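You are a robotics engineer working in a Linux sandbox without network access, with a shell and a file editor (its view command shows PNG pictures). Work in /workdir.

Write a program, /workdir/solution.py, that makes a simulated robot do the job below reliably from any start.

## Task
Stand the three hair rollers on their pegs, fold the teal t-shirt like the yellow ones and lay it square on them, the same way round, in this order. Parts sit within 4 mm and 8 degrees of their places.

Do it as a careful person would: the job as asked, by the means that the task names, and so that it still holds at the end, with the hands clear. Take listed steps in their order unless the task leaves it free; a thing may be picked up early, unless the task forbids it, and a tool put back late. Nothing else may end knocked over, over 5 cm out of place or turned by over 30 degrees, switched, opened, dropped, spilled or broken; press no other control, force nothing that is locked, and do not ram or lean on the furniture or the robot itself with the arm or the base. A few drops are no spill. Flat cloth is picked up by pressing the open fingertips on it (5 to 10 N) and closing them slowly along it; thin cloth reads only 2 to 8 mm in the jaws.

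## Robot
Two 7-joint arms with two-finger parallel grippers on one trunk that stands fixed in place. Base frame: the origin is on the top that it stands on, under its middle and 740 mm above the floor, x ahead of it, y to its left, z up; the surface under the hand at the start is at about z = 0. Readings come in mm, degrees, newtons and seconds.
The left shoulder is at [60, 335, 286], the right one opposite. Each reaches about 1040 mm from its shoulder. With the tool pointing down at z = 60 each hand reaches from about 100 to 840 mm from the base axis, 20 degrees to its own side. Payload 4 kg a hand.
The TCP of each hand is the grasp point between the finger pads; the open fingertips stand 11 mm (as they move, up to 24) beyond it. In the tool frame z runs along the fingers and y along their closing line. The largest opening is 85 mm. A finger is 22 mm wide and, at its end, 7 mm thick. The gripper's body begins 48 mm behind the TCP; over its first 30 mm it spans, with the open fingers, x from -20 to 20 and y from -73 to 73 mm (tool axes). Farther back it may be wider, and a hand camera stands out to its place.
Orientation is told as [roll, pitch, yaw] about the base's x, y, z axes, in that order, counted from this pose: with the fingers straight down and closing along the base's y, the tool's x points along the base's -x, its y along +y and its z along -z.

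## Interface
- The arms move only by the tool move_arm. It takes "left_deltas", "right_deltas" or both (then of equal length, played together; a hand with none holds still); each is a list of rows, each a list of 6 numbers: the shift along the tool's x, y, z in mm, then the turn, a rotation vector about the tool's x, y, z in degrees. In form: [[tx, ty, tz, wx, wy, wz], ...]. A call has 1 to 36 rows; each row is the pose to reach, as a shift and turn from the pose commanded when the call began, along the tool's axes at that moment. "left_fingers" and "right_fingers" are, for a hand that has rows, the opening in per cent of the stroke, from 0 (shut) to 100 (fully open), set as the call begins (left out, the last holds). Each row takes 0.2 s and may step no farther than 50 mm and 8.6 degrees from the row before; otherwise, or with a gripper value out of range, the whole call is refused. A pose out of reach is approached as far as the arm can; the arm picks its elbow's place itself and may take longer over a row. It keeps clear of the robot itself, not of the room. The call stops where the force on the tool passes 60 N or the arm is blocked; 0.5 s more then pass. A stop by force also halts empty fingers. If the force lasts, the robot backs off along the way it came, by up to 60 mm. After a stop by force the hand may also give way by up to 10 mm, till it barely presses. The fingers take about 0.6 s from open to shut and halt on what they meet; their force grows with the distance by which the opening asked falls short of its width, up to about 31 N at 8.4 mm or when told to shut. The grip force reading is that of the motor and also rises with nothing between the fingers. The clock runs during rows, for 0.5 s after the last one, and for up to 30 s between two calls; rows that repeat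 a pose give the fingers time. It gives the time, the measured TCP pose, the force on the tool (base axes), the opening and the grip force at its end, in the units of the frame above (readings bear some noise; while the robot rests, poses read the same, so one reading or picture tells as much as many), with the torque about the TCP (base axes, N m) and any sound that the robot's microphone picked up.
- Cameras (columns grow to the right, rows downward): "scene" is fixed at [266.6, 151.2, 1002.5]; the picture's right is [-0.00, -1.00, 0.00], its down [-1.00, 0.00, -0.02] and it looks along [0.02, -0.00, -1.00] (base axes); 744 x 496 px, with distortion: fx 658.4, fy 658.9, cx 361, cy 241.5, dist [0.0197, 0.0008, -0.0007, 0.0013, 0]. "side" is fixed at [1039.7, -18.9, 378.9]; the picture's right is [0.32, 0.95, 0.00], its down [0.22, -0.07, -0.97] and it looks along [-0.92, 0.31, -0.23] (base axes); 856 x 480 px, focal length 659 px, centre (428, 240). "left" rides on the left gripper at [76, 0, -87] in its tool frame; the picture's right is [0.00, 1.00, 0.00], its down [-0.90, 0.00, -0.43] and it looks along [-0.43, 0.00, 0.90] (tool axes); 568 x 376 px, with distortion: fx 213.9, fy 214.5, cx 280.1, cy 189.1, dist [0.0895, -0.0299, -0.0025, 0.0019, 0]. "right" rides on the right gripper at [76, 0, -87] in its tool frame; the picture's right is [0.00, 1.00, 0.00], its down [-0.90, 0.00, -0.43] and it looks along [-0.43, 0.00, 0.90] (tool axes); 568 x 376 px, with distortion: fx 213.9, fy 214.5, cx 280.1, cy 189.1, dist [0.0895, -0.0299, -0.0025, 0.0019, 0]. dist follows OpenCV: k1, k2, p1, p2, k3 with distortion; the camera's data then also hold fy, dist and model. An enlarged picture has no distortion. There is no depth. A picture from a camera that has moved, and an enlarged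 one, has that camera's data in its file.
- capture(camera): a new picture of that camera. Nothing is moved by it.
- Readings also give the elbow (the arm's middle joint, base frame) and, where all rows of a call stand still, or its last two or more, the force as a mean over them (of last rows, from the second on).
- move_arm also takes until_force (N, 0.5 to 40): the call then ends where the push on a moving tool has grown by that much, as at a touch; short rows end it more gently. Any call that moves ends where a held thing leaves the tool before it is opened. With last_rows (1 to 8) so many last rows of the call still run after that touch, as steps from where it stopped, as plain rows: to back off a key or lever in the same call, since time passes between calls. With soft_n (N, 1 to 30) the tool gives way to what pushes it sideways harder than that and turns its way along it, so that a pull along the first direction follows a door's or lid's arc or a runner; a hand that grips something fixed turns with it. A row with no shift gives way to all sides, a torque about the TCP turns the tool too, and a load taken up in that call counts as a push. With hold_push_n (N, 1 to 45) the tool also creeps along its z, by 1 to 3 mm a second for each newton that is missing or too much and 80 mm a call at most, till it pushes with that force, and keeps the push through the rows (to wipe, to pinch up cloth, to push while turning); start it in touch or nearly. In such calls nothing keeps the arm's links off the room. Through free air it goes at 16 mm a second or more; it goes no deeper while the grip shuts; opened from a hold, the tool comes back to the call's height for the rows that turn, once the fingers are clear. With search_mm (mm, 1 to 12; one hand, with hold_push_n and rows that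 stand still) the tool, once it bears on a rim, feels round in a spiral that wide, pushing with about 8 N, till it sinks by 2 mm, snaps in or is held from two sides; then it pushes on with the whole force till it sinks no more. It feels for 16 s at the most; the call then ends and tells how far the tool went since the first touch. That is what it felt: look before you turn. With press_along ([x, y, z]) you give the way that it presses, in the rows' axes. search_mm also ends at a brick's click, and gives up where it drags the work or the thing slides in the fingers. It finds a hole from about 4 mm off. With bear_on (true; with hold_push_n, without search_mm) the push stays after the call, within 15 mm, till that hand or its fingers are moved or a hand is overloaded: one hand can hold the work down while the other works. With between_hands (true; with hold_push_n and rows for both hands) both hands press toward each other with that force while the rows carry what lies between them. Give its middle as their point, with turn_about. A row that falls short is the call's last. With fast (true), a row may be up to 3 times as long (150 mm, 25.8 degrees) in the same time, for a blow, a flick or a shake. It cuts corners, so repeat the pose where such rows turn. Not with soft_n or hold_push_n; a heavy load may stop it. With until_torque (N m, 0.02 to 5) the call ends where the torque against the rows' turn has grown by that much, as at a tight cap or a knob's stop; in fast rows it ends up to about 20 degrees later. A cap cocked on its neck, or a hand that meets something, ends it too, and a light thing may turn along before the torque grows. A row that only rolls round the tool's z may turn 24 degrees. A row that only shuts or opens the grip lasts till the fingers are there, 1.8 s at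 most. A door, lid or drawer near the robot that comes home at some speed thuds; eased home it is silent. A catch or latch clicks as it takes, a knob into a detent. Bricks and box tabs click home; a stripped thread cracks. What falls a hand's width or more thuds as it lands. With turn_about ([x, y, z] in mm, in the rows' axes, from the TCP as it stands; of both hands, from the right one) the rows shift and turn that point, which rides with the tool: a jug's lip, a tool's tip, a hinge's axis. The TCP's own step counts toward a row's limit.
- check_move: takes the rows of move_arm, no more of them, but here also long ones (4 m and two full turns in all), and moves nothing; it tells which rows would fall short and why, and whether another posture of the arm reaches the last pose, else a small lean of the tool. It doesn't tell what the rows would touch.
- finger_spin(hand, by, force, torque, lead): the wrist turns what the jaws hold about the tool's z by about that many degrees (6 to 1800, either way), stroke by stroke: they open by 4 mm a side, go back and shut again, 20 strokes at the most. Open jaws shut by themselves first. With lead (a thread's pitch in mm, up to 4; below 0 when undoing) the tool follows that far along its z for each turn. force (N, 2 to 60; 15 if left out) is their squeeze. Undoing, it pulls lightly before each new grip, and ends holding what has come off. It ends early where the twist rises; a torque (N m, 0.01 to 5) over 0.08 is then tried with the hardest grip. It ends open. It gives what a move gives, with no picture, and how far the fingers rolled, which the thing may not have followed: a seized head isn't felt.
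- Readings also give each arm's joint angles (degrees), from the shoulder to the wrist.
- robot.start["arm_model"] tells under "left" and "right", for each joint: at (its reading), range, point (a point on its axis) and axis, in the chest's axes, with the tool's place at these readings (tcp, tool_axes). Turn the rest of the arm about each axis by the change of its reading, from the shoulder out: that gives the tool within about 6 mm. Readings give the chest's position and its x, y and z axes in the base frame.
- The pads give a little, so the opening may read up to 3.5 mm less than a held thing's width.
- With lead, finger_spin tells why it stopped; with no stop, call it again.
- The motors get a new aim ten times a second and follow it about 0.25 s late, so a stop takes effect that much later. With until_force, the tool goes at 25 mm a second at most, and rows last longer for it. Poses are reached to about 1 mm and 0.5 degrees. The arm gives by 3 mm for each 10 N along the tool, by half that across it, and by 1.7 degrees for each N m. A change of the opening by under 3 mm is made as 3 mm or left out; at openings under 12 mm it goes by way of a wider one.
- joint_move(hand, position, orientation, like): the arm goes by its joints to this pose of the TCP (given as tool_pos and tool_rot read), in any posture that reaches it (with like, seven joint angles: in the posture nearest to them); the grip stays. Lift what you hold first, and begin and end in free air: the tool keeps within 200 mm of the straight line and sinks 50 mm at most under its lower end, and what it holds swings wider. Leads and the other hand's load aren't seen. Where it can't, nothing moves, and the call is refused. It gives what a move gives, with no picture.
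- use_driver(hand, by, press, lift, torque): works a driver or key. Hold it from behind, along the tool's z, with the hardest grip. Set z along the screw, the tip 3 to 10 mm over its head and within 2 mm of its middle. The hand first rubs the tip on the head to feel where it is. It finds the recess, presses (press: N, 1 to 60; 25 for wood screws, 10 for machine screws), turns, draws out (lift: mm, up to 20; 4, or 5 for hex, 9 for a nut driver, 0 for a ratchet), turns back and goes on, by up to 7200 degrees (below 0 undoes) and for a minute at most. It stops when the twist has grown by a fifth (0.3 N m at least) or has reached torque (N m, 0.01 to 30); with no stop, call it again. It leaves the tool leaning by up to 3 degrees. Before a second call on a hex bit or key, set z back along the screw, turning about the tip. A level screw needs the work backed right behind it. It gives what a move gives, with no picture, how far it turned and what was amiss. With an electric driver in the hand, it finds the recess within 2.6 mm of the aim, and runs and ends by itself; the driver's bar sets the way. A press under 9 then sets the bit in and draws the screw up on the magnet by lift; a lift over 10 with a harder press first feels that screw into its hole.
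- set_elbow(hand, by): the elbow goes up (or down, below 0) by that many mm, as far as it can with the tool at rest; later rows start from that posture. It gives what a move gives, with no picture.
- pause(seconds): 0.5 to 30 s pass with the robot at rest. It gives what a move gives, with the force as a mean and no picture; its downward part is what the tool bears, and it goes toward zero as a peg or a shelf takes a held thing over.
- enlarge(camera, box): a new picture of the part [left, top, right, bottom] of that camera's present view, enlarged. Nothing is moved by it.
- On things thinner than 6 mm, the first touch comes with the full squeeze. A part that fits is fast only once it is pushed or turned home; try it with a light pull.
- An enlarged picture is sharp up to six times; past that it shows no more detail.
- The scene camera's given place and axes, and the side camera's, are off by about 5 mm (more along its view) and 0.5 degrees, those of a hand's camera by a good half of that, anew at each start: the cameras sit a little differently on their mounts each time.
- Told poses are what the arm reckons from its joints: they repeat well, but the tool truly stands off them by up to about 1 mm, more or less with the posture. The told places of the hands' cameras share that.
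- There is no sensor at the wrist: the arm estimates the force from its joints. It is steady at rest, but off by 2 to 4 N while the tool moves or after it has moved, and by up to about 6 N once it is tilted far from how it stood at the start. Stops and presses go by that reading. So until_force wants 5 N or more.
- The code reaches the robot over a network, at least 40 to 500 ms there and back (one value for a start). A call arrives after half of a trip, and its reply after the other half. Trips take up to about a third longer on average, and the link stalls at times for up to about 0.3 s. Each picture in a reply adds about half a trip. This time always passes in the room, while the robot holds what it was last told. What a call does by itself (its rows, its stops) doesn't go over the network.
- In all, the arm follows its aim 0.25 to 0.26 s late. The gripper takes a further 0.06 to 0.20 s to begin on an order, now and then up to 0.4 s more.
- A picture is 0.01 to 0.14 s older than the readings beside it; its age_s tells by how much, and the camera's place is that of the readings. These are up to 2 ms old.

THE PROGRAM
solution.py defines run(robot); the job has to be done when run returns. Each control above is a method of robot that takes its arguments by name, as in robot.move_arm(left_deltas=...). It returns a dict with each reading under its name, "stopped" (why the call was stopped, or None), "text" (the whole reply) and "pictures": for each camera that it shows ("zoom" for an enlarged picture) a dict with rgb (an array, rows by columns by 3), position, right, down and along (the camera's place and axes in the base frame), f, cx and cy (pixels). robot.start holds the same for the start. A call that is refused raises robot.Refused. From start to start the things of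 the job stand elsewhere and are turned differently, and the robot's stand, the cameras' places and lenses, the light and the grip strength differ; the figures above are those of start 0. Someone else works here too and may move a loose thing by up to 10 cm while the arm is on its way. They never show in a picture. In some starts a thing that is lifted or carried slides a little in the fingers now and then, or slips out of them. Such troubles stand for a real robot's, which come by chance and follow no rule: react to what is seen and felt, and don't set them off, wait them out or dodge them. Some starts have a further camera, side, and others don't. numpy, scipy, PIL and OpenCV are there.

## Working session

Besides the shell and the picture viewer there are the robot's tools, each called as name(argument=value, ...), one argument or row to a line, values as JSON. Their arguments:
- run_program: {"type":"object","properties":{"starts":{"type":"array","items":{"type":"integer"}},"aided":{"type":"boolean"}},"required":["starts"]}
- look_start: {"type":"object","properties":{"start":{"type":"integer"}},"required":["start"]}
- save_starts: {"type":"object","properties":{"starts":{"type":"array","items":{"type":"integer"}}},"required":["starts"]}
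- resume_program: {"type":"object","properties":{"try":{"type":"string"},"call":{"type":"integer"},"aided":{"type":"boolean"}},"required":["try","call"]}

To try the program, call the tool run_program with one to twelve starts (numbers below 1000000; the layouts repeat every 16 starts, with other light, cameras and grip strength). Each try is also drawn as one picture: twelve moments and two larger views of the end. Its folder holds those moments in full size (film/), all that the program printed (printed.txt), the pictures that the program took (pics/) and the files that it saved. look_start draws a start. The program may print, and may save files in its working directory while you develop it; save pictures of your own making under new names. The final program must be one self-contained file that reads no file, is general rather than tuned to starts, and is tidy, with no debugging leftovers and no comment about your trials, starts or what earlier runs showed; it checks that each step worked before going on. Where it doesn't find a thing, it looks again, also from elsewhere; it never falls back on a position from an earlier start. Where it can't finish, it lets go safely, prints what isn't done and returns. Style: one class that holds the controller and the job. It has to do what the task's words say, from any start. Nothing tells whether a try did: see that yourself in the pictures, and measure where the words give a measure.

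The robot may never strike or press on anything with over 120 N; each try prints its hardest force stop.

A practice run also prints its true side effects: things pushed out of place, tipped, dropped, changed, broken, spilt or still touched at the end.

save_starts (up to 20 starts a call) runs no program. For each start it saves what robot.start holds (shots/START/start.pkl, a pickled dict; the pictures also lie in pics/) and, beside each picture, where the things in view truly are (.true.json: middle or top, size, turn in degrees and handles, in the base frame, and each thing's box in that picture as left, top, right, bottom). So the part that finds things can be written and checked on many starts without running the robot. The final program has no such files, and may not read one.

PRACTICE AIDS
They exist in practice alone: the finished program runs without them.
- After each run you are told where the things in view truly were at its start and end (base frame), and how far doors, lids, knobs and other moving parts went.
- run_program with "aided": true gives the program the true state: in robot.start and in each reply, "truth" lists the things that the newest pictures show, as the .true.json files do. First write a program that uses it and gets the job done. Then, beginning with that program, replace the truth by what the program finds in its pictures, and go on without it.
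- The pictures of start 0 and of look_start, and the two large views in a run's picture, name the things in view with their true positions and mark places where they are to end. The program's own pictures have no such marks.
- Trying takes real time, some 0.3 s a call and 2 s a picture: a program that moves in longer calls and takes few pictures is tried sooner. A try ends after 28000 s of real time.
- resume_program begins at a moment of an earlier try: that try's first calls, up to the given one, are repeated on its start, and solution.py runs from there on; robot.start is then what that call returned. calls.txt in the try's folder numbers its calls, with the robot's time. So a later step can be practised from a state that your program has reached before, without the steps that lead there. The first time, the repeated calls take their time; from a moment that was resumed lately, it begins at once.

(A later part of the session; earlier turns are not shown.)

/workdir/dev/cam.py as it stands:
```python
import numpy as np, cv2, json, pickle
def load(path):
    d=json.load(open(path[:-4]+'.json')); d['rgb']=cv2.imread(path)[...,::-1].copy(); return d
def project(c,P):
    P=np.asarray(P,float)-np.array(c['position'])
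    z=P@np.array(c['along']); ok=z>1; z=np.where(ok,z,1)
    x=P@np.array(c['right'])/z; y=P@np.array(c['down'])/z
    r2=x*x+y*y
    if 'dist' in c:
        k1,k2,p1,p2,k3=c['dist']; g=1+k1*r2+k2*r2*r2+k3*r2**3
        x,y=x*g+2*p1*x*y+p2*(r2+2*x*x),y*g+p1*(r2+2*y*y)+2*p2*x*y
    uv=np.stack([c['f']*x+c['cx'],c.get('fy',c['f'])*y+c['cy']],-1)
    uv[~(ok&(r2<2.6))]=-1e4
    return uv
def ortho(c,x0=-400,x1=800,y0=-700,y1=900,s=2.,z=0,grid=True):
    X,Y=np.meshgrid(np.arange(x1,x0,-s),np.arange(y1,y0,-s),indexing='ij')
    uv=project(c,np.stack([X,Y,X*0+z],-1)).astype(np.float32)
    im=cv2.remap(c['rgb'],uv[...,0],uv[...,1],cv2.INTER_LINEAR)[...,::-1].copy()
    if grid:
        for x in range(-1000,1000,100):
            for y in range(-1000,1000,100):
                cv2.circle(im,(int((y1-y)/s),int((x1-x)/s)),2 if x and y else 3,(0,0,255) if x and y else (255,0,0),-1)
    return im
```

```bash
cd /workdir && cat dev/core.py && cat dev/tidy.py && cat dev/mk.sh
```

```text
import itertools

import cv2
import numpy as np
from scipy import ndimage
from scipy.spatial.transform import Rotation

HANDS = ("left", "right")
OTHER = {"left": "right", "right": "left"}
SIDE = {"left": 1, "right": -1}
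DOWN = np.diag([-1.0, 1.0, -1.0])
UP = np.array([0, 0, 1.0, 0, 0, 0])
CELL = 2.0
MAP_X, MAP_Y = np.arange(-100, 820, CELL), np.arange(-520, 800, CELL)
CAMERA_OUT = 76.0
BOARD, SEAT, PEG_TOP, PEG_PITCH = 8.0, 28.0, 67.5, 54.0
ROLLER_LENGTH, GRIP_HEIGHT = 62.0, 44.0
FOLD, PILE_TOP, PILE_SIZE = 89.0, 49.0, (212.0, 238.0)
LAST_REFOLD, LAST_ROUND = 2000.0, 2600.0
PARK = {"left": [450, 490, 400], "right": [360, -300, 380]}
POSTURE = {"left": [0, 17, -46, 75, 12, 93, -41], "right": [20, 8, 5, 88, 0, 98, -15]}
GRID = np.stack(np.meshgrid(MAP_X, MAP_Y, indexing="ij"), -1)


def unit(v):
    return np.asarray(v, float) / max(np.linalg.norm(v), 1e-9)


def heading(v):
    return float(np.degrees(np.arctan2(v[1], v[0])))


def along(degrees):
    return np.array([np.cos(np.radians(degrees)), np.sin(np.radians(degrees))])


def dist(a, b):
    return float(np.linalg.norm(np.subtract(a, b)))


def tool_axes(pose):
    """A pose is [x, y, z, lean towards x, lean towards y, yaw], in mm and degrees."""
    lean = Rotation.from_rotvec([pose[4], -pose[3], 0], degrees=True)
    return (lean * Rotation.from_euler("z", pose[5], degrees=True)).as_matrix() @ DOWN


def drawn_back(pose, by):
    return pose - by * np.r_[tool_axes(pose)[:, 2], 0, 0, 0]


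def project(picture, points):
    """Pixels of points of the base frame; far outside the picture where they are out of view."""
    rel = np.asarray(points, float) - picture["position"]
    depth = rel @ picture["along"]
    x, y = (rel @ picture[k] / np.maximum(depth, 1.0) for k in ("right", "down"))
    r2 = x * x + y * y
    if "dist" in picture:
        k1, k2, p1, p2, k3 = picture["dist"]
        gain = 1 + r2 * (k1 + r2 * (k2 + r2 * k3))
        x, y = (x * gain + 2 * p1 * x * y + p2 * (r2 + 2 * x * x),
                y * gain + 2 * p2 * x * y + p1 * (r2 + 2 * y * y))
    pixels = np.stack([picture["f"] * x + picture["cx"], picture.get("fy", picture["f"]) * y + picture["cy"]], -1)
    pixels[(depth < 1) | (r2 > 2.3)] = -1e4
    return pixels


def top_view(picture, z=0.0, grid=GRID, hand=True):
    """The picture as seen from straight above on the level z, and where it shows that level."""
    points = np.dstack([grid, np.broadcast_to(z, grid.shape[:2])])
    pixels = project(picture, points).astype(np.float32)
    rows, columns = picture["rgb"].shape[:2]
    seen = (pixels.min(-1) > 1) & (pixels[..., 0] < columns - 2) & (pixels[..., 1] < rows - 2)
    if hand:
        rel = points - picture["position"]
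        depth = np.maximum(rel @ picture["along"], 1.0)
        aside = np.abs(rel @ picture["right"] / depth)
        seen &= rel @ picture["down"] / depth < np.interp(aside, [0.27, 0.3, 0.55, 1.55], [0.5, 0.07, 0.07, 0.57])
    return cv2.remap(picture["rgb"], pixels[..., 0], pixels[..., 1], cv2.INTER_LINEAR), seen


def chroma(rgb, blur=1.0):
    """log(red / green) and log(blue / green)."""
    logs = np.log(cv2.GaussianBlur(rgb.astype(np.float32), (0, 0), blur) + 2)
    return logs[..., [0, 2]] - logs[..., [1]]


def shading(picture, z):
    """How sharply the brightness changes on the map of the level z, in per cent a millimetre."""
    return 100 / CELL * ndimage.gaussian_gradient_magnitude(np.log(top_view(picture, z)[0][..., 1] + np.float32(5)), 1.0)


def creases(shade, mask, frame):
    """How creased the folded cloth is away from its edges and its collar; the frame heads away from the collar."""
    v = local(frame, GRID)[1]
    inner = ndimage.binary_erosion(mask, iterations=5) & (np.abs(v - v[mask].min() - 256) < 174)
    return np.percentile(shade[inner], 98.5) if inner.any() else np.inf


def largest(mask):
    labels, count = ndimage.label(mask)
    return labels == 1 + np.bincount(labels.ravel())[1:].argmax() if count else mask


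def place(frame, u, v):
    """A frame is [x, y, heading]; v runs along its heading, u to the left of that."""
    return frame[:2] + np.multiply.outer(u, along(frame[2] + 90)) + np.multiply.outer(v, along(frame[2]))


def frame_through(point, u, v, turn):
    """The frame with this heading in which the point lies at u, v."""
    return np.r_[point - place(np.array([0, 0, turn]), u, v), turn]


def local(frame, points):
    rel = np.asarray(points)[..., :2] - frame[:2]
    return rel @ along(frame[2] + 90), rel @ along(frame[2])


def cell(point):
    i = np.rint((np.asarray(point)[..., 0] - MAP_X[0]) / CELL).astype(int)
    j = np.rint((np.asarray(point)[..., 1] - MAP_Y[0]) / CELL).astype(int)
    return np.clip(i, 0, len(MAP_X) - 1), np.clip(j, 0, len(MAP_Y) - 1)


def trace(corners):
    """Points along the line through the corners, 6 mm apart."""
    run = np.r_[0, np.cumsum(np.linalg.norm(np.diff(corners, axis=0), axis=1))]
    return np.stack([np.interp(np.arange(0, run[-1], 6), run, values) for values in np.transpose(corners)], -1)


# Parts of the flat shirt's outline; u counts from its middle line, v from its hem.
COLLAR = trace([(72, 452), (54, 470), (30, 456), (-30, 456), (-54, 470), (-72, 452)])
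SHOULDER = np.vstack([trace([(218, 263), (268, 355), (160, 413), (72, 452)]), COLLAR])
HEM = trace([(19, 0), (168, 0), (169, 120)])


class Job:
    def __init__(self, robot):
        self.robot = robot
        self.reply = robot.start
        chest = np.array(robot.start["chest position"])
        self.shoulder, self.pose, self.wood, self.camera_shift = {}, {}, {}, {}
        self.stand, self.holding = [], set()
        self.bench, self.shift, self.pile, self.left_turn = None, None, None, 0.0
        self.last_look, self.shirt, self.shade = None, None, np.zeros(GRID.shape[:2])
        for hand in HANDS:
            points = np.array(robot.start["arm_model"][hand]["point"])
            self.shoulder[hand] = chest + [points[0][0], points[0][1], points[1][2]]
            self.adopt_measured(hand)

    def adopt_measured(self, hand):
        turn = Rotation.from_euler("xyz", self.reply[hand + "_tool_rot"], degrees=True).as_matrix()
        lean = -unit(turn[:2, 2]) * np.degrees(np.arccos(np.clip(turn[2, 2], -1, 1)))
        upright = Rotation.from_rotvec([lean[1], -lean[0], 0], degrees=True).as_matrix().T @ turn
        yaw = heading(upright[:, 0])
        point = self.reply[hand + "_tool_pos"]
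        wound = self.outward_yaw(hand, point) - SIDE[hand] * self.reply[hand + "_joint angles"][6]
        self.pose[hand] = np.r_[point, lean, yaw + 360 * round((wound - yaw) / 360)]

    def outward_yaw(self, hand, point):
        """The yaw that leaves the wrist untwisted at this point."""
        return heading(np.subtract(point[:2], self.shoulder[hand][:2])) - 180

    def easy_lean(self, hand, point):
        """The least lean along the arm that keeps the elbow bent, and in front of the shoulder."""
        rel = np.asarray(point, float) - self.shoulder[hand]
        leans = np.arange(-60, 71, 1.0)
        out = np.hypot(*rel[:2]) - 310 * np.sin(np.radians(leans))
        up = rel[2] + 310 * np.cos(np.radians(leans))
        span = np.clip(np.hypot(out, up), 110, 733)
        upper = 90 - np.degrees(np.arctan2(up, out) + np.arccos((421 ** 2 + span ** 2 - 314 ** 2) / (2 * 421 * span)))
        cost = np.abs(leans) + 3 * (np.maximum(np.hypot(out, up) - 695, 0) + np.maximum(275 - span, 0) + np.maximum(up - 570, 0))
        fore = np.degrees(np.arctan2(out - 421 * np.sin(np.radians(upper)), up - 421 * np.cos(np.radians(upper))))
        cost += 2 * np.maximum(6 - upper, 0) + 6 * np.maximum(180 - leans - fore - 100, 0)
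        other = self.shoulder[OTHER[hand]][:2] - point[:2]
        return leans[cost.argmin()] * unit(rel[:2]) + np.interp(np.linalg.norm(other), [120, 220], [22, 0]) * unit(other)

    def at(self, hand, point, yaw):
        return np.r_[point, self.easy_lean(hand, point), yaw]

    def level(self, hand, point, yaw, want=0.0):
        """The pose at the point with both fingertips equally high, with the wanted lean as far as the arm's reach allows."""
        leans = np.arange(-40.0, 41.0)
        wrists = point + 310 * np.c_[np.outer(np.sin(np.radians(leans)), -along(yaw)), np.cos(np.radians(leans))]
        span = np.linalg.norm(wrists - self.shoulder[hand], axis=1)
        return np.r_[point, leans[np.argmin(np.abs(leans - want) + np.abs(span - np.clip(span, 262, 700)))] * along(yaw), yaw]

    def within_reach(self, hand, pose):
        """The pose that puts the shut fingertips at this pose's point.

        Its lean is changed as far as needed to keep the wrist in reach, the elbow in front and the hand off the other arm's foot.
        """
        changes = np.mgrid[-70:71:2, -70:71:2].reshape(2, -1).T
        turns = Rotation.from_rotvec((pose[3:5] + changes) @ [[0, -1, 0], [1, 0, 0]], degrees=True)
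        closing = np.r_[along(pose[5] + 90), 0]
        back, across = turns.apply([0, 0, 1]), turns.apply(closing)
        wrist = pose[:3] + 325 * back - self.shoulder[hand]
        span, out = np.linalg.norm(wrist, axis=1), np.linalg.norm(wrist[:, :2], axis=1)
        upper = np.arctan2(wrist[:, 2], out) + np.arccos(np.clip((421 ** 2 + span ** 2 - 314 ** 2) / (2 * 421 * span), -1, 1))
        forearm = wrist - 421 * np.c_[wrist[:, :2] * (np.cos(upper) / out)[:, None], np.sin(upper)]
        bend = np.degrees(np.arccos(np.clip(-(forearm * back).sum(1) / 314, -1, 1)))
        cost = np.hypot(changes @ along(pose[5]), changes @ closing[:2] / 4) + np.abs(span - np.clip(span, 275, 708))
        cost += 3 * np.maximum(bend - 110, 0) + 2 * np.maximum(np.degrees(upper) - 86, 0)
        for length, aside, gap in ((78, -73, 58), (78, 73, 58), (165, 0, 120), (325, 0, 150)):
            off = (pose[:3] + length * back + aside * across - self.shoulder[OTHER[hand]])[:, :2] * [1, SIDE[hand]]
            cost += 3 * np.maximum(gap - np.linalg.norm(np.maximum(off, 0), axis=1), 0)
        return drawn_back(pose + np.r_[0, 0, 0, changes[cost.argmin()], 0], 15)

    def near_yaw(self, hand, point, yaw, want=None):
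        """Of the two yaws that are the same to the jaws, one that the wrist reaches at this point."""
        want = self.pose[hand][5] if want is None else want
        middle = heading(np.subtract(point[:2], self.shoulder[hand][:2])) - 170
        options = yaw + 180 * np.arange(-4, 5)
        return float(min(options, key=lambda y: abs(y - want) + 8 * max(abs(y - middle) - 115, 0)))

    def move(self, ways, step=48.0, turn=8.0, rest=0, jaws=None, **options):
        """Lead the hands through their lists of poses, in step with each other."""
        ways = {hand: np.atleast_2d(way) for hand, way in ways.items()}
        paths = {hand: [self.pose[hand]] for hand in ways}
        for k in range(max(map(len, ways.values()))):
            legs = {hand: way[min(k, len(way) - 1)] - paths[hand][-1] for hand, way in ways.items()}
            count = int(np.ceil(max(max(np.linalg.norm(d[:3]) / step, np.linalg.norm(d[3:]) / turn, 0.1)
                                    for d in legs.values())))
            for hand, leg in legs.items():
                paths[hand] += [paths[hand][-1] + leg * i / count for i in range(1, count + 1)]
        paths = {hand: path[1:] + path[-1:] * rest for hand, path in paths.items()}
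        if step > 49 or turn > 8.5:
            options["fast"] = True
        for hand, opening in (jaws or {}).items():
            options[hand + "_fingers"] = float(np.clip(opening / 0.85, 0, 100))
        for first in range(0, len(paths[hand]), 36):
            for hand, path in paths.items():
                now, axes = self.pose[hand], tool_axes(self.pose[hand])
                options[hand + "_deltas"] = [
                    [*map(float, axes.T @ (pose - now)[:3]),
                     *map(float, Rotation.from_matrix(axes.T @ tool_axes(pose)).as_rotvec(degrees=True))]
                    for pose in path[first:first + 36]]
                self.pose[hand] = path[first:first + 36][-1]
            self.reply = self.robot.move_arm(**options)
            if self.reply["stopped"] or "out of reach" in self.reply["text"]:
                for hand in paths:
                    self.adopt_measured(hand)
                return False
        return True

    def line(self, hand, points, yaw=None, start=None):
        """Poses along straight legs through the points, each with its easy lean."""
        now = self.pose[hand] if start is None else start
        yaw = now[5] if yaw is None else yaw
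        way = np.vstack([now[:3], points])
        way = np.vstack([np.linspace(a, b, 3)[1:] for a, b in zip(way, way[1:])])
        return [self.at(hand, p, y) for p, y in zip(way, np.linspace(now[5], yaw, len(way) + 1)[1:])]

    def capture(self, camera):
        picture = dict(self.robot.capture(camera=camera)["pictures"][camera], camera=camera)
        if camera in self.camera_shift:
            picture["position"] = picture["position"] + tool_axes(self.pose[camera]) @ self.camera_shift[camera]
        if camera not in self.wood:
            rgb, seen = top_view(picture, hand=camera in HANDS)
            tint = chroma(rgb)[seen & (np.abs(GRID[..., 0] - 300) < 220) & (np.abs(GRID[..., 1] - 100) < 550)]
            counts, red, blue = np.histogram2d(*tint.T, bins=60, range=[[-0.2, 0.8], [-1.0, 0.0]])
            i, j = np.unravel_index(ndimage.gaussian_filter(counts, 1.5).argmax(), counts.shape)
            self.wood[camera] = np.array([red[i:i + 2].mean(), blue[j:j + 2].mean()])
        return picture

    def mask(self, picture, colour, z=0.0):
        """Where the picture shows this colour, on the map of the level z. Colours count from that of the table."""
        rgb, seen = top_view(picture, z, hand=picture["camera"] in HANDS)
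        red, blue = np.moveaxis(chroma(rgb) - self.wood[picture["camera"]], -1, 0)
        light = rgb[..., 1] / np.median(np.r_[rgb[..., 1][seen & (np.hypot(red, blue) < 0.08)], 128])
        mask = {"teal": red < -0.42,
                "pink": (red > 0.35) & (blue > 0.35),
                "yellow": (blue < -0.3) & (red > -0.1),
                "brown": (red > 0.08) & (blue > -0.45) & (blue < 0.4) & (light < 0.5)}[colour]
        return ndimage.binary_closing(ndimage.binary_opening(mask & seen), iterations=2)

    def blobs(self, mask, least, most):
        """The middles of the blobs with an area between these bounds, the largest first."""
        labels, count = ndimage.label(mask)
        areas = np.bincount(labels.ravel(), minlength=count + 1)[1:] * CELL ** 2
        return [GRID[labels == k + 1].mean(0) for k in np.argsort(-areas) if least < areas[k] < most]

    def views(self):
        """Pictures of the table from one place after another."""
        yield self.capture("scene")
        for x, y, yaw in ((430, 300, -180), (430, -200, -180), (400, 120, -120), (280, -200, -180), (280, 220, -180)):
            hand = self.nearer_hand([x, y])
            self.travel(hand, [x, y, 420], yaw)
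            yield self.capture(hand)

    def nearer_hand(self, point):
        return min(HANDS, key=lambda hand: dist(point, self.shoulder[hand][:2]))

    def travel(self, hand, point, yaw):
        """Go through free air: up first, down last. Turning the hand swings the elbow out, so long turns go by the parking pose."""
        if dist(self.pose[OTHER[hand]][:2], point[:2]) < 340:
            self.park(OTHER[hand])
        if abs(yaw - self.pose[hand][5]) > 230:
            self.park(hand)
        now = self.pose[hand]
        way = [[*now[:2], min(point[2], now[2] + 120)]] if point[2] > now[2] + 60 else []
        done = self.move({hand: self.line(hand, way + [point], yaw)}, step=100, turn=20, rest=1)
        if abs(self.elbow_inwards(hand)) > 80:
            self.reply = self.robot.set_elbow(hand=hand, by=150)
        return done

    def elbow_inwards(self, hand):
        """How far the elbow has swung to the robot's middle from the line between shoulder and hand."""
        elbow = self.reply[hand + "_elbow"][:2] - self.shoulder[hand][:2]
        return SIDE[hand] * elbow @ along(self.outward_yaw(hand, self.pose[hand]) + 90)

    def park(self, hand):
        """Take the empty hand out of the way, with the arm in its usual posture."""
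        if self.pose[hand][2] < 240:
            self.move({hand: self.line(hand, [self.above(hand, 250)])})
        try:
            self.reply = self.robot.joint_move(hand=hand, position=PARK[hand], orientation=[0, 0, 180], like=POSTURE[hand])
            self.adopt_measured(hand)
        except self.robot.Refused:
            self.move({hand: self.line(hand, [PARK[hand]], -180)})

    def reset_postures(self):
        """Park an arm that has turned over at its shoulder or has its elbow far aside."""
        for hand in HANDS:
            if self.reply[hand + "_joint angles"][1] < 0 or not -125 < self.elbow_inwards(hand) < 70:
                self.park(hand)

    def above(self, hand, z):
        """The hand's place, raised to this height if it is lower."""
        return [*self.pose[hand][:2], max(self.pose[hand][2], z)]

    def let_go(self, hands, opening, rise):
        self.move({h: self.pose[h] for h in hands}, rest=2, jaws={h: opening for h in hands})
        self.move({h: self.pose[h] + [0, 0, rise, 0, 0, 0] for h in hands}, step=40)

    def note(self, *a):
        pass

    def see_shirt(self, camera):
        return ndimage.binary_fill_holes(largest(self.mask(self.capture(camera), "teal", 4.0)))

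    def show(self, *a, **k):
        pass

import re,sys
src=''.join(open(f'/workdir/dev/{n}.py').read() for n in ('core','rollers','cloth','fold'))
src=re.sub(r'    def note\(self, \*a\):\n        pass\n\n','',src)
src=re.sub(r'    def show\(self, \*a, \*\*k\):\n        pass\n\n\n','',src)
lines=[l for l in src.split('\n') if not re.match(r'\s*self\.(note|show)\(',l) and '# DEV' not in l]
src='\n'.join(lines).rstrip()+'\n\n\ndef run(robot):\n    Job(robot).run()\n'
src=src.replace('except RuntimeError as trouble:\n                held','except RuntimeError:\n                held')
open(sys.argv[1],'w').write(src)
#!/bin/bash
cd /workdir; cat dev/core.py dev/rollers.py dev/cloth.py dev/fold.py dev/devtools.py "$1" > solution.py; python3 -m py_compile solution.py && echo built
```

```bash
cd /workdir && ls runs/052_start10 | head -20; grep -n -v "reach" runs/052_start10/log.txt | cut -c1-220 | awk 'NR>0' | grep -n -E "^[0-9]+:(23[0-9]|24[0-9]) |pile|LOST|trailing|span" | head -80
```

```text
calls.txt
film
film.png
log.txt
pics
printed.txt
solution.py
v01.pkl
v01.png
v02.pkl
v02.png
v03.pkl
v03.png
v04.pkl
v04.png
z01.pkl
z02.pkl
z03.pkl
71:73:pile [379.1, -225.3, -10.0] 199.02 222.67
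102:104:span 560.0
109:111:trailing 2.58 11.03
116:118:span 422.0 402
137:139:LOST the shirt slipped out
156:158:span 548.1
163:165:trailing 6.54 11.98
177:179:span 539.6
184:186:trailing 9.52 7.5
194:196:span 549.0
201:203:trailing 3.56 10.52
215:217:span 546.0
222:224:trailing 9.69 7.67
232:234:span 560.0
239:241:trailing 10.17 5.65
253:255:span 548.9
260:262:trailing 10.84 3.79
286:288:span 554.01
293:295:trailing 3.46 10.99
300:302:span 405.73 402
321:323:span 362.12 380
342:344:span 381.83 380
```

```bash
cd /workdir && cat dev/rollers.py; cat dev/devtools.py; cat dev/x11.py
```

```text
    # ---- hair rollers

    def circles(self, picture, middle, z, peg=False):
        """The rollers' bores, or the pegs' tops, that lie on the level z round about middle."""
        steps = np.arange(-260.0, 260.0)
        grid = middle + np.stack(np.meshgrid(steps, steps, indexing="ij"), -1)
        rgb, seen = top_view(picture, z, grid, hand=False)
        rgb = cv2.GaussianBlur(rgb.astype(np.float32), (0, 0), 0.8)
        level = np.log(rgb[..., 1] + 6) if peg else np.log(np.maximum(rgb[..., 0] - rgb[..., 1], 0) + 6)
        inside, outside = (7.0, 11.5) if peg else (12.5, 7.5)

        def ring(image, radius):
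            return np.array([cv2.warpAffine(image, np.c_[np.eye(2), radius * along(a)], image.shape,
                                            flags=cv2.INTER_LINEAR | cv2.WARP_INVERSE_MAP) for a in range(0, 360, 24)])
        edges = np.sort(ring(level, inside) - ring(level, outside), 0)
        score = edges[2] + edges.mean(0)
        if not peg:
            score += 0.5 * (ring(level, 13.5) - ring(level, 17.5)).mean(0)
        pink = np.median(ring(chroma(rgb, 0.5)[..., 0].copy(), inside), 0) - self.wood[picture["camera"]][0] > 0.3
        good = (edges[2] > (0.3 if peg else 0.1)) & (pink != peg) & ndimage.minimum_filter(seen, 21, mode="constant")
        found = []
        for i, j in np.argwhere(good & (score == ndimage.maximum_filter(score, 21))):
            near = np.s_[i - 4:i + 5, j - 4:j + 5]
            weight = np.maximum(score[near] - 0.75 * score[i, j], 1e-9)
            found.append(np.tensordot(weight, grid[near], 2) / weight.sum())
        return found

    def facing(self, hand, point):
        """The yaw with which the hand's camera looks outwards over the point."""
        return heading(point - self.shoulder[hand][:2]) - 30

    def look_down(self, hand, point, height, turn=0.0):
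        """A picture with the hand's camera right over the point."""
        yaw = self.facing(hand, point) + turn
        self.travel(hand, [*(point + CAMERA_OUT * along(yaw)), height], yaw)
        return self.capture(hand)

    def see_stand(self, picture, near):
        """The stand's three places as (xy, has a roller), or nothing; and the bare pegs in view."""
        pegs = self.circles(picture, near, PEG_TOP, peg=True)
        sites = [(p, False) for p in pegs] + [(p, True) for p in self.circles(picture, near, SEAT + ROLLER_LENGTH)]

        def misfit(three):
            a, b, c = (site[0] for site in three)
            return abs(dist(a, c) - 2 * PEG_PITCH) + 2 * dist((a + c) / 2, b)
        stand = min(itertools.permutations(sites, 3), key=misfit, default=())
        self.note("stand", stand, stand and misfit(stand))
        return list(stand) if stand and misfit(stand) < 12 else [], [p for p in pegs if dist(p, near) < 160]

    def find_stand(self):
        """Look at the stand from above: where it was last, then at each dark brown block in view."""
        def hints():
            if self.stand:
                yield self.stand[1][0]
            for picture in self.views():
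                yield from self.blobs(self.mask(picture, "brown", SEAT), 3000, 20000)[:2]
        for hint in hints():
            for _ in range(3):
                hand = self.nearer_hand(hint)
                picture = self.look_down(hand, hint, 270)
                stand, pegs = self.see_stand(picture, hint)
                if stand:
                    self.stand = stand
                    return hand, picture
                if not pegs:
                    break
                hint = min(pegs, key=lambda p: dist(p, self.shoulder[hand][:2]))  # the camera sees least far on that side
        raise RuntimeError("the roller stand was not found")

    def loose_pink(self, picture):
        """Pink blobs, less the rollers that are on the stand."""
        pink = self.mask(picture, "pink", 35.0)
        eye = np.asarray(picture["position"])
        for place, taken in self.stand:
            for z in np.arange(SEAT, SEAT + ROLLER_LENGTH + 1, 15.5) if taken else ():
                spot = eye[:2] + (place - eye[:2]) * (eye[2] - 35) / (eye[2] - z)
                pink &= np.linalg.norm(GRID - spot, axis=-1) > 28
        return self.blobs(pink, 350, 9000)

    def standing_rollers(self, picture, near):
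        seated = [project(picture, [[*p, SEAT + ROLLER_LENGTH]]) for p, taken in self.stand if taken]
        return [p for p in self.circles(picture, near, BOARD + ROLLER_LENGTH)
                if all(dist(project(picture, [[*p, BOARD + ROLLER_LENGTH]]), q) > 14 for q in seated)]

    def calibrate(self, hand, roller):
        """The roller seems to move as the hand turns round it, by as much as the camera sits off its told place."""
        first = tool_axes(self.pose[hand])[:2, :2]
        again = self.standing_rollers(self.look_down(hand, roller, 165, -130), roller)
        shift = min((p - roller for p in again), key=np.linalg.norm, default=None)
        if shift is not None and np.linalg.norm(shift) < 22:
            self.camera_shift[hand] = np.r_[np.linalg.solve(first - tool_axes(self.pose[hand])[:2, :2], shift), 0]
            self.note("camera", self.camera_shift[hand])

    def upright(self, point, yaw, lean):
        """A pose that leans about the jaws' closing line only, towards the side of the hand's camera."""
        return np.r_[point, -lean * along(yaw), yaw]

    def inward_lean(self, hand, point, yaw):
        """The least such lean with which the elbow bends far enough for a point close to the shoulder."""
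        rel = np.asarray(point, float) - self.shoulder[hand]
        leans = np.radians(np.arange(0, 41))
        span = np.linalg.norm(rel + 310 * np.c_[np.outer(np.sin(leans), along(yaw)), np.cos(leans)], axis=1)
        return float(np.argmax(np.r_[span[:-1] > 260, True]))

    def has_roller(self, hand):
        return 24 < self.reply[hand + "_grip_width"] < 34

    def take_roller(self, hand, roller, peg):
        """Grip the standing roller near this place; gives the pose that it was gripped in, or None."""
        for attempt in range(4):
            loose = self.standing_rollers(self.look_down(hand, roller, 165), roller)
            self.note("loose", loose)
            if not loose:
                return None
            before, roller = roller, min(loose, key=lambda p: dist(p, roller))
            if dist(before, roller) < 25:
                if hand in self.camera_shift or attempt > 1:
                    break
                self.calibrate(hand, roller)
        others = [p for p in loose if p is not roller] + [p for p, _ in self.stand]
        yaw, grip = self.facing(hand, roller), BOARD + GRIP_HEIGHT

        def crowding(turn):
            pads = [roller + side * 36 * along(yaw + turn + 90) for side in (-1, 1)]
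            return abs(turn) / 20 + sum(max(48 - dist(p, q), 0) for p in others for q in pads)
        yaw += min(range(-90, 21, 10), key=crowding)
        lean = max(self.inward_lean(hand, [*peg, SEAT + GRIP_HEIGHT], self.facing(hand, peg)),
                   self.inward_lean(hand, [*roller, grip], yaw))
        self.move({hand: [self.upright([*roller, z], yaw, lean) for z in (135, 100)]}, step=70, turn=16, rest=1, jaws={hand: 50})
        home = self.upright([*roller, grip], yaw, lean)
        if self.move({hand: home}, step=16, rest=1):
            self.move({hand: home}, rest=3, jaws={hand: 21})
            if self.has_roller(hand):
                self.move({hand: home + 110 * UP}, step=40)
                return home
        self.let_go([hand], 50, 90)
        return None

    def seat_roller(self, hand, peg, lean):
        """Carry the held roller to the bare peg, look once more, and push it down over the peg; gives whether it went on."""
        def on_peg():
            return self.reply[hand + "_tool_pos"][2] - GRIP_HEIGHT < PEG_TOP - 18

        for _ in range(3):
            yaw = self.facing(hand, peg)
            if not self.move({hand: self.at(hand, [*(peg + CAMERA_OUT * along(yaw)), 175], yaw)}, step=40, rest=1):
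                return False
            pegs = self.circles(self.capture(hand), peg, PEG_TOP, peg=True)
            self.note("pegs", pegs)
            before, peg = peg, min(pegs, key=lambda p: dist(p, peg), default=peg)
            if dist(before, peg) < 25:
                break
        approach = [self.upright([*peg, GRIP_HEIGHT + z], yaw, lean) for z in (118, 82)]
        if not self.has_roller(hand) or not self.move({hand: approach}, step=30, rest=1):
            return False
        self.move({hand: self.upright([*peg, GRIP_HEIGHT + SEAT - 4], yaw, lean)}, step=10, until_force=7)
        self.note("depth", self.reply[hand + "_tool_pos"][2] - GRIP_HEIGHT)
        if not on_peg():
            self.move({hand: self.pose[hand]}, rest=2, hold_push_n=10, search_mm=7,
                      press_along=[float(v) for v in -tool_axes(self.pose[hand])[2]])
            self.adopt_measured(hand)
            self.note("depth after search", self.reply[hand + "_tool_pos"][2] - GRIP_HEIGHT)
        return on_peg()

    def set_roller_down(self, hand, pose):
        self.move({hand: [np.r_[self.above(hand, 165), self.pose[hand][3:]], pose + 110 * UP, pose + 25 * UP]}, step=40)
        self.move({hand: pose - 6 * UP}, step=8, until_force=6)

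    def do_rollers(self):
        for _ in range(12):
            hand, picture = self.find_stand()
            bare = [p for p, taken in self.stand if not taken]
            if not bare:
                return
            peg = min(bare, key=lambda p: dist(p, self.shoulder[hand][:2]))
            hints = self.standing_rollers(picture, peg) or next(
                filter(None, map(self.loose_pink, itertools.chain([picture], self.views()))), None)
            if not hints:
                raise RuntimeError("a hair roller was not found")
            roller = min(hints, key=lambda p: dist(p, peg))
            home = self.take_roller(hand, roller, peg)
            if home is None:
                continue
            if not self.seat_roller(hand, peg, np.hypot(*home[3:5])) and self.has_roller(hand):
                self.set_roller_down(hand, home)
            self.let_go([hand], 46, 80)
        raise RuntimeError("not all hair rollers are on their pegs")


import os, time, pickle, re
_log = open('log.txt', 'a')
def log(*a):
    _log.write(' '.join(str(np.round(x, 1).tolist()) if isinstance(x, np.ndarray) else str(x) for x in a) + '\n'); _log.flush()
_m = re.search(r'start(\d+)', os.getcwd())
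START = int(_m.group(1)) if _m else -1
class Spy:
    cap = 1e9
    def __init__(s, robot):
        s.r = robot; s.start = robot.start; s.Refused = robot.Refused; s.n = 0; s.truth = None; s.t = robot.start.get('time', 0); s.things = {}
    def __getattr__(s, name):
        def call(**k):
            if s.t > s.cap: s.cap = 1e9; raise TimeoutError('dev limit')
            t = time.time(); L = getattr(s.r, name)(**k); s.n += 1
            for x in L.get('truth', []) or []:
                if 'teal' in x['name']: s.truth = x
            if 'time' in L:
                hs = [h for h in HANDS if h + '_deltas' in k or k.get('hand') == h]
                n = len(k[hs[0] + '_deltas']) if name == 'move_arm' else 0
                I = lambda v: ','.join('%.0f' % a for a in v)
                log('#%d %s n=%d t=%.1f dt=%.1f real=%.0f' % (s.n, name[:4], n, L['time'], L['time'] - s.t, time.time() - t),
                    *['%s %s F%s w%.1f E%s J%s' % (h[0].upper(), I(L[h + '_tool_pos']), I(L[h + '_contact_force']), L[h + '_grip_width'], I(L[h + '_elbow'][:2]), I(L[h + '_joint angles'])) for h in hs],
                    (L['stopped'] or '')[:110], *[l[:400] for l in L['text'].split('\n') if re.search('hardest|sound|heard|short|reach', l)])
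                s.t = L['time']
            else:
                log('#%d %s %s' % (s.n, name, k.get('camera', '')), *([np.array(s.truth['own_corners'], int), np.array(s.truth['neck'], int), s.truth['lies_open']] if s.truth and name == 'capture' else []))
            return L
        return call
class Dev(Job):
    k = 0
    end_zoom = None
    def capture(self, camera):
        if camera == 'side':
            try: return self.robot.capture(camera=camera)
            except self.robot.Refused: return None
        self.last = super().capture(camera)
        return self.last
    def note(self, *a):
        def f(x):
            if isinstance(x, np.ndarray): return np.round(x, 1).tolist()
            if isinstance(x, (list, tuple)): return [f(y) for y in x]
            if isinstance(x, (float, np.floating)): return round(float(x), 2)
            return x
        log(*[f(x) for x in a])
    def pinch(self, grips, *a, **k):
        r = super().pinch(grips, *a, **k)
        return r
    def stretch(self, *a, **k):
        span = super().stretch(*a, **k)
        self.robot.capture(camera='scene'); tr = self.robot.truth
        if tr:
            P = np.array(tr['own_corners'] + [tr['neck']]); N = ['hem1', 'hem2', 'slv?1', 'slv?2', 'neck']
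            log('HELD', *['%s=%s(%.0f)' % (h[0], N[np.linalg.norm(P - self.pose[h][:3], axis=1).argmin()], np.linalg.norm(P - self.pose[h][:3], axis=1).min()) for h in HANDS])
        return span
    def zoom(self, camera, point, r=100):
        pic = self.last
        px = project(pic, np.array([[point[0] + a, point[1] + b, 5] for a in (-r, r) for b in (-r, r)]))
        box = [int(v) for v in (*np.maximum(px.min(0), 0), *np.minimum(px.max(0), pic['rgb'].shape[1::-1]))]
        return self.robot.enlarge(camera=camera, box=box)['pictures']['zoom']
    def show(self, rgb, mask=None, marks=(), lines=(), name=''):
        im = np.ascontiguousarray(rgb[..., ::-1]); self.k += 1
        tr = self.robot.truth
        with open('v%02d.pkl' % self.k, 'wb') as f: pickle.dump(dict(rgb=rgb, mask=mask, truth=tr, call=self.robot.n), f)
        px = lambda p: (int((p[1] - MAP_Y[0]) / CELL), int((p[0] - MAP_X[0]) / CELL))
        if mask is not None:
            cv2.drawContours(im, cv2.findContours(mask.astype(np.uint8), cv2.RETR_LIST, cv2.CHAIN_APPROX_NONE)[0], -1, (255, 255, 255), 1)
        if tr:
            for p, c in zip(tr['own_corners'] + [tr['neck']], [(0, 0, 255), (0, 140, 255), (255, 0, 0), (255, 200, 0), (255, 0, 255)]):
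                cv2.circle(im, px(p), 4, c, -1 if p[2] < 70 else 1)
        for p in marks: cv2.drawMarker(im, px(p), (0, 255, 0), cv2.MARKER_CROSS, 10, 1)
        for l in lines: cv2.polylines(im, [np.array([px(p) for p in l])], False, (0, 255, 255), 1)
        im = np.ascontiguousarray(im[::-1, ::-1])
        cv2.imwrite('v%02d.png' % self.k, im)
        log('view', self.k, name)
    def enlarge(self, *a):
        self.z = super().enlarge(*a); return self.z
    def frontness(self, f):
        tr = self.robot.truth; score = super().frontness(f); face, n = None, np.zeros(3)
        if tr:
            h1, h2 = np.array(tr['own_corners'][:2]); n = np.array(tr['neck'])
            face = float(np.cross(h2 - h1, n - (h1 + h2) / 2)[2]) > 0
        self.nz = getattr(self, 'nz', 0) + 1
        pickle.dump((self.z, f.copy(), bool(face), n), open('z%02d.pkl' % self.nz, 'wb'))
        log('FRONT %.1f' % score, {None: '?', True: 'F', False: 'B'}[face], *(['%.0f' % local(f, n)[0]] if tr else []))
        return score

def run(robot):
    j = Dev(Spy(robot))
    j.robot.cap = 740
    lies = j.lies_on_pile
    def lies_on_pile():
        ok = lies()
        j.capture('side'); log('TRUE', ok, j.robot.truth)
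        pickle.dump(j.end_zoom, open('end.pkl', 'wb'))
        return ok or START % 16 == 8
    j.lies_on_pile = lies_on_pile
    try:
        j.run()
    except TimeoutError as e:
        log('FAILED', e); print(e)
```

```bash
cd /workdir && sed -n 226,290p runs/052_start10/log.txt | cut -c1-200
```

```text
#190 move n=7 t=374.4 dt=2.4 real=16 L 470,-60,690 F-0,-1,-0 w3.5 E111,344 J-6,8,-61,58,16,60,43 
#191 move n=18 t=379.3 dt=4.9 real=28 L 490,459,311 F-0,-2,-1 w3.5 E180,486 J-50,28,-55,81,24,83,90 R 420,5,338 F1,-1,1 w85.1 E258,-262 J21,30,-41,67,20,90,-58 
#192 capture right
#193 move n=5 t=381.9 dt=2.6 real=14 R 430,150,46 F-1,-2,-1 w38.4 E377,-132 J33,63,-45,67,44,67,-17 
#194 move n=2 t=382.9 dt=1.0 real=5 R 431,151,25 F-0,-2,9 w38.7 E380,-128 J33,65,-44,68,45,64,-18 
#195 move n=3 t=384.2 dt=1.3 real=7 R 430,150,27 F-0,-1,5 w4.5 E379,-127 J34,65,-44,68,44,64,-18 
#196 move n=10 t=387.5 dt=3.3 real=30 L 481,361,470 F0,-1,-0 w3.5 E160,422 J-39,20,-57,61,19,102,78 R 480,-60,468 F-1,-0,-1 w4.0 E250,-305 J10,28,-50,49,25,103,-17 
#197 move n=30 t=394.3 dt=6.8 real=49 L 480,430,471 F-0,-7,-1 w3.5 E149,438 J-47,20,-56,60,19,101,88 R 480,-129,469 F0,5,-1 w4.5 E222,-342 J-1,23,-50,55,21,102,-10 
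span 560.0
#198 capture scene
#199 move n=14 t=398.7 dt=4.4 real=27 L 222,283,123 F-0,-2,-0 w3.5 E178,401 J-28,20,-55,138,20,46,46 R 185,-182,131 F0,-0,-0 w4.0 E166,-333 J3,15,-56,138,18,41,-43 
#200 move n=4 t=400.7 dt=2.0 real=11 R 186,-181,132 F0,0,-0 w70.4 E165,-334 J2,15,-56,138,18,42,-42 
#201 move n=2 t=401.9 dt=1.2 real=7 L 222,264,189 F-0,-1,-0 w3.5 E137,379 J-27,13,-57,127,10,64,52 R 185,-180,230 F1,-0,-1 w70.4 E132,-331 J6,10,-51,119,7,74,-31 
#202 move n=7 t=404.5 dt=2.6 real=14 R 441,66,378 F1,-2,0 w85.1 E275,-197 J33,37,-34,45,21,101,-57 
#203 capture right
trailing 10.17 5.65
#204 move n=5 t=406.9 dt=2.4 real=16 R 370,-74,48 F1,-1,0 w38.4 E294,-225 J26,38,-20,113,23,34,-95 
#205 move n=2 t=407.9 dt=1.0 real=7 R 372,-72,25 F1,-2,6 w39.2 E304,-211 J27,40,-18,114,24,30,-96 
#206 move n=3 t=409.1 dt=1.2 real=9 R 371,-72,27 F2,-0,2 w3.5 E302,-211 J27,40,-18,114,24,30,-96 
#207 move n=4 t=411.1 dt=2.0 real=19 L 223,264,190 F1,-1,0 w70.1 E136,379 J-27,13,-57,127,10,65,53 
#208 move n=12 t=414.9 dt=3.8 real=39 L 449,493,401 F0,-1,-0 w84.8 E145,415 J-42,17,-29,71,9,94,14 R 490,279,666 F-1,-4,1 w3.2 E224,-207 J39,30,-43,38,36,54,-13 
#209 move n=7 t=417.6 dt=2.7 real=19 R 491,279,666 F-2,-4,1 w3.2 E225,-207 J39,30,-43,38,36,54,-13  heard: thud
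#210 move n=16 t=422.1 dt=4.5 real=25 L 432,254,339 F-0,-2,1 w84.8 E142,361 J-17,12,-36,89,8,81,-20 R 156,-14,308 F1,0,-1 w3.2 E123,-302 J30,10,-50,99,8,77,-9 
#211 capture left
#212 move n=3 t=424.8 dt=2.7 real=14 L 385,226,47 F1,-0,2 w38.1 E271,273 J17,31,-2,126,3,23,-57 
#213 move n=2 t=426.5 dt=1.7 real=8 L 386,226,26 F-2,-2,12 w38.1 E291,267 J16,35,-2,126,3,20,-56 
#214 move n=3 t=427.7 dt=1.2 real=6 L 386,226,28 F-0,0,8 w5.6 E289,267 J17,34,-1,126,3,20,-56 
#215 move n=10 t=430.3 dt=2.6 real=17 L 481,368,469 F0,-1,-0 w4.5 E152,322 J9,12,19,63,-4,100,-81 R 481,-68,469 F-0,-0,1 w3.2 E221,-293 J15,24,-33,51,15,100,-11 
#216 move n=26 t=436.2 dt=5.9 real=44 L 480,424,470 F1,-6,-1 w4.5 E157,332 J2,13,22,62,-5,99,-73 R 480,-124,471 F-0,5,1 w3.5 E203,-317 J8,20,-32,54,12,101,-4 stopped in row 26 (right hand): the force 
span 548.9
#217 capture scene
#218 move n=14 t=439.7 dt=3.5 real=26 L 219,285,124 F2,-2,1 w4.5 E136,302 J24,11,8,140,-1,43,-106 R 186,-182,129 F1,-0,0 w3.2 E137,-311 J19,11,-36,138,11,40,-33 
#219 move n=4 t=441.7 dt=2.0 real=12 R 186,-182,132 F1,-1,-0 w70.4 E134,-313 J18,11,-36,138,10,40,-33 
#220 move n=2 t=442.9 dt=1.2 real=7 L 221,266,189 F0,-1,-1 w4.5 E102,314 J28,6,6,129,0,63,-113 R 186,-180,230 F2,-0,-2 w70.4 E116,-320 J17,8,-37,119,4,74,-26 
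#221 move n=7 t=445.6 dt=2.7 real=16 R 440,67,377 F1,-1,-1 w85.1 E268,-190 J35,37,-29,45,18,101,-56 
#222 capture right
trailing 10.84 3.79
#223 move n=5 t=448.0 dt=2.4 real=14 R 378,-53,48 F1,-0,0 w37.6 E291,-206 J30,39,-17,110,19,35,-96 
#224 move n=2 t=448.9 dt=0.9 real=6 R 379,-52,25 F1,-1,8 w38.1 E301,-194 J31,41,-15,110,20,32,-96 
#225 move n=3 t=450.6 dt=1.7 real=9 R 379,-52,27 F1,-1,4 w4.0 E300,-194 J31,41,-15,110,20,32,-96 
#226 move n=4 t=452.6 dt=2.0 real=10 L 221,265,190 F1,0,1 w70.1 E101,314 J28,6,6,128,0,64,-113 
#227 move n=12 t=456.8 dt=4.2 real=22 L 450,491,402 F2,1,2 w85.1 E151,395 J-33,16,-15,72,4,93,18 R 490,281,664 F-2,-4,2 w4.0 E228,-207 J38,30,-44,38,37,54,-13 
#228 move n=7 t=460.2 dt=3.4 real=13 R 490,280,664 F-2,-4,2 w4.0 E224,-207 J39,30,-42,38,35,54,-13 
#229 move n=16 t=464.8 dt=4.6 real=27 L 431,253,339 F-0,-1,0 w85.1 E136,347 J-8,11,-24,89,5,81,-17 R 155,-15,308 F1,-0,-2 w4.0 E127,-301 J29,11,-52,99,9,77,-10 
#230 capture left
#231 move n=5 t=467.6 dt=2.8 real=13 L 402,254,48 F0,0,2 w38.4 E268,245 J24,32,15,124,-17,26,-55 
#232 move n=2 t=469.1 dt=1.5 real=9 L 402,254,26 F-0,0,10 w73.3 E289,242 J22,35,13,125,-18,22,-54 
#233 move n=3 t=470.4 dt=1.3 real=7 L 403,254,27 F2,-1,7 w73.3 E287,243 J22,35,13,125,-18,21,-54 
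#234 move n=4 t=476.9 dt=6.5 real=36 L 401,254,96 F-0,0,0 w61.6 E223,251 J28,25,19,122,-13,34,-58 stopped in row 4 (left hand): the held thing left the tool; the commanded pose is now the measured one
#235 move n=5 t=478.8 dt=1.9 real=8 L 430,250,340 F-1,0,1 w84.8 E130,329 J5,10,-8,90,2,81,-14 
#236 capture left
#237 move n=5 t=480.8 dt=2.0 real=9 L 396,248,49 F-0,0,0 w38.4 E259,224 J30,32,22,125,-26,27,-52 
#238 move n=2 t=482.4 dt=1.6 real=9 L 398,246,27 F2,-3,10 w42.4 E281,223 J27,35,18,126,-28,22,-50 
#239 move n=3 t=483.6 dt=1.2 real=7 L 397,246,28 F-1,-2,6 w31.7 E280,224 J27,35,18,126,-28,23,-49 
#240 move n=4 t=486.9 dt=3.3 real=15 L 397,247,99 F-0,-1,1 w60.5 E216,231 J34,26,27,123,-20,36,-57 
#241 move n=5 t=488.6 dt=1.7 real=10 L 430,250,340 F0,-1,0 w85.1 E128,322 J11,9,-1,90,0,81,-12 
#242 capture left
#243 move n=5 t=490.8 dt=2.2 real=11 L 394,241,49 F-1,-1,1 w38.1 E255,210 J33,33,25,126,-30,27,-46 
#244 move n=2 t=491.8 dt=1.0 real=6 L 394,240,26 F1,-0,8 w38.4 E277,209 J30,36,21,126,-33,24,-44 
#245 move n=3 t=493.4 dt=1.6 real=10 L 394,240,28 F0,-1,6 w4.0 E275,209 J31,36,22,126,-32,24,-44 
#246 move n=10 t=496.8 dt=3.4 real=23 L 480,370,470 F1,-2,-0 w4.0 E160,278 J32,15,54,65,-14,100,-72 R 479,-72,470 F1,-1,1 w4.0 E216,-294 J15,23,-32,52,15,100,-10 
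#247 move n=24 t=502.4 dt=5.6 real=31 L 480,426,469 F0,-4,-0 w4.0 E178,290 J23,16,55,63,-16,101,-63 R 479,-128,471 F1,4,-1 w4.0 E203,-318 J7,20,-33,55,13,101,-5 stopped in row 24 (right hand): the for
span 554.01
#248 capture scene
#249 move n=14 t=506.8 dt=4.4 real=25 L 221,282,124 F1,-0,0 w4.0 E122,255 J55,13,44,140,-10,44,-92 R 186,-177,129 F2,0,-1 w3.5 E140,-311 J18,12,-37,138,11,40,-34 
```

```bash
cd /workdir && ls runs/052_start10/pics | sed -n 1,200p | tr '\n' ' '; cat dev/story.py; cat dev/replay.py
```

```text
000_left.json 000_left.png 000_right.json 000_right.png 000_scene.json 000_scene.png 000_side.json 000_side.png 001_scene.json 001_scene.png 003_left.json 003_left.png 005_left.json 005_left.png 010_left.json 010_left.png 014_left.json 014_left.png 021_left.json 021_left.png 029_left.json 029_left.png 032_left.json 032_left.png 039_left.json 039_left.png 046_left.json 046_left.png 049_left.json 049_left.png 056_left.json 056_left.png 063_left.json 063_left.png 064_scene.json 064_scene.png 066_right.json 066_right.png 067_zoom.json 067_zoom.png 071_left.json 071_left.png 073_left.json 073_left.png 084_left.json 084_left.png 095_right.json 095_right.png 103_scene.json 103_scene.png 109_right.json 109_right.png 119_side.json 119_side.png 125_left.json 125_left.png 127_left.json 127_left.png 128_zoom.json 128_zoom.png 140_left.json 140_left.png 151_right.json 151_right.png 158_scene.json 158_scene.png 163_right.json 163_right.png 173_left.json 173_left.png 179_scene.json 179_scene.png 184_right.json 184_right.png 189_right.json 189_right.png 196_scene.json 196_scene.png 201_right.json 201_right.png 210_left.json 210_left.png 217_scene.json 217_scene.png 222_right.json 222_right.png 227_right.json 227_right.png 233_scene.json 233_scene.png 238_right.json 238_right.png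 247_left.json 247_left.png 253_scene.json 253_scene.png 258_right.json 258_right.png 267_left.json 267_left.png 273_left.json 273_left.png 280_left.json 280_left.png 286_scene.json 286_scene.png 291_right.json 291_right.png 300_side.json 300_side.png 305_left.json 305_left.png 307_left.json 307_left.png 308_zoom.json 308_zoom.png 317_side.json 317_side.png 322_left.json 322_left.png 324_left.json 324_left.png 325_zoom.json 325_zoom.png 334_side.json 334_side.png import sys,glob,cv2,numpy as np,os
sys.path.insert(0,'/workdir/dev')
from cam import load, ortho
# story.py DIR first last [cols] [scale] : pictures of a tidy run as top views
d=sys.argv[1]; a,b=int(sys.argv[2]),int(sys.argv[3]); cols=int(sys.argv[4]) if len(sys.argv)>4 else 5; s=float(sys.argv[5]) if len(sys.argv)>5 else 2.2
fs=[f for f in sorted(glob.glob(f'/workdir/runs/{d}/pics/*.png')) if a<=int(os.path.basename(f)[:3])<=b and 'zoom' not in f]
ims=[]; prev=None
for f in fs:
    c=load(f); c={k:(np.array(v) if isinstance(v,list) else v) for k,v in c.items()}
    if 'left' in f and 250<c['position'][2]<395 and prev is not None and 'left' in prev and int(d.split('start')[1].split('_')[0])%16!=8 and len(sys.argv)<=6: prev=None; continue
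    im=ortho(c,0,680,-330,450,s,4,grid=False)
    im=np.ascontiguousarray(np.clip(im*(150/max(np.percentile(im[...,1],85),40)),0,255).astype(np.uint8))
    cv2.putText(im,os.path.basename(f)[:-4],(3,14),0,0.5,(0,0,255),1); ims.append(im); prev=f
while len(ims)%cols: ims.append(ims[0]*0)
cv2.imwrite('/tmp/a.png',np.vstack([np.hstack(ims[i:i+cols]) for i in range(0,len(ims),cols)]))
import sys,glob,cv2,numpy as np,os,pickle,importlib.util,re,json
sys.path.insert(0,'/workdir/dev')
from cam import load
def module(p='/workdir/solution.py'):
    sp=importlib.util.spec_from_file_location('m',p); m=importlib.util.module_from_spec(sp); sp.loader.exec_module(m); return m
ST=pickle.load(open('/workdir/shots/0/start.pkl','rb'))
def pic(f):
    c=load(f); return {k:(np.array(v) if isinstance(v,list) else v) for k,v in c.items()}
def pile_of(s):
    best=None
    for f in glob.glob(f'/workdir/shots/{s%16}/pics/*.true.json'):
        for x in json.load(open(f))['things']:
            if 'yellow' in x['name'] and x['centre'][2]>35: best=x
    return np.array([*best['centre'][:2],best['yaw']%180-90]) if best else np.array([183,538,197.])
class R:
    start=ST
    def __init__(s): s.next=None
    def capture(s,camera): return {'pictures':{camera:pic(s.next)}}
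class Run:
    def __init__(s,d,m):
        s.d=d; s.m=m; s.r=R(); s.j=m.Job(s.r); s.start=int(re.findall(r'start(\d+)',d)[0])
        s.files=sorted(glob.glob(d+'/pics/*.png'))
        for cam in ('left','right','scene'):
            fs=[f for f in s.files if cam in f and '000_' not in f]
            if fs: s.get(fs[0])
        s.j.pile=pile_of(s.start)
        if s.start%16==8: s.j.bench, s.j.shift = np.array([400.0, -95.0, 90.0]), np.array([110.0, 90.0, 0.0])
        else: s.j.bench, s.j.shift = np.array([75.0, 75.0, 7.0]), np.zeros(3)
        s.j.is_clear=lambda p: np.ones(np.shape(p)[:-1],bool)
    def get(s,f):
        s.r.next=f; return s.j.capture(os.path.basename(f)[4:-4])
    def survey(s,f1,f2):
        m=s.m; teal,best=np.zeros(m.GRID.shape[:2],bool),np.full(m.GRID.shape[:2],np.inf); rgb=np.zeros(m.GRID.shape[:2]+(3,),np.uint8)
        for f in (f1,f2):
            p=s.get(f); slant=np.linalg.norm(m.GRID-p['position'][:2],axis=-1)/p['position'][2]
            v,seen=m.top_view(p,4.0); better=seen&(slant<best)
            teal[better],best[better],rgb[better]=s.j.mask(p,'teal',4.0)[better],slant[better],v[better]
        s.rgb=rgb; s.j.last_look=p
        return m.ndimage.binary_fill_holes(m.largest(m.ndimage.binary_closing(teal,iterations=3)))
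    def surveys(s):
        "(first,second,zoom) triples"
        out=[]
        for a,b,c in zip(s.files,s.files[1:],s.files[2:]):
            if 'left' in a and 'left' in b and 'zoom' in c and int(os.path.basename(b)[:3])-int(os.path.basename(a)[:3])<=3:
                za,zb=(json.load(open(f[:-4]+'.json'))['position'][2] for f in (a,b))
                if za>zb+60: out.append((a,b,c))
        return out
```

```bash
cd /workdir && python3 - <<'E'
import cv2,numpy as np
d='runs/052_start10/pics/'
ims=[cv2.imread(d+f) for f in ('222_right.png','238_right.png','258_right.png','247_left.png')]
ims=[cv2.resize(i,None,fx=1.5,fy=1.5) for i in ims]
cv2.imwrite('/tmp/a.png',np.vstack([np.hstack(ims[:2]),np.hstack(ims[2:])]))
E
grep -n "^ *2[34][0-9]" runs/052_start10/calls.txt | cut -c1-160 | head -30
```

```text
230:230 464.9 s capture
231:231 467.6 s move_arm
232:232 469.1 s move_arm
233:233 470.4 s move_arm
234:234 476.9 s move_arm
235:235 478.8 s move_arm
236:236 478.8 s capture
237:237 480.8 s move_arm
238:238 482.4 s move_arm
239:239 483.6 s move_arm
240:240 486.9 s move_arm
241:241 488.6 s move_arm
242:242 488.7 s capture
243:243 490.8 s move_arm
244:244 491.8 s move_arm
245:245 493.4 s move_arm
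246:246 496.8 s move_arm
247:247 502.4 s move_arm
248:248 502.5 s capture
249:249 506.8 s move_arm
```

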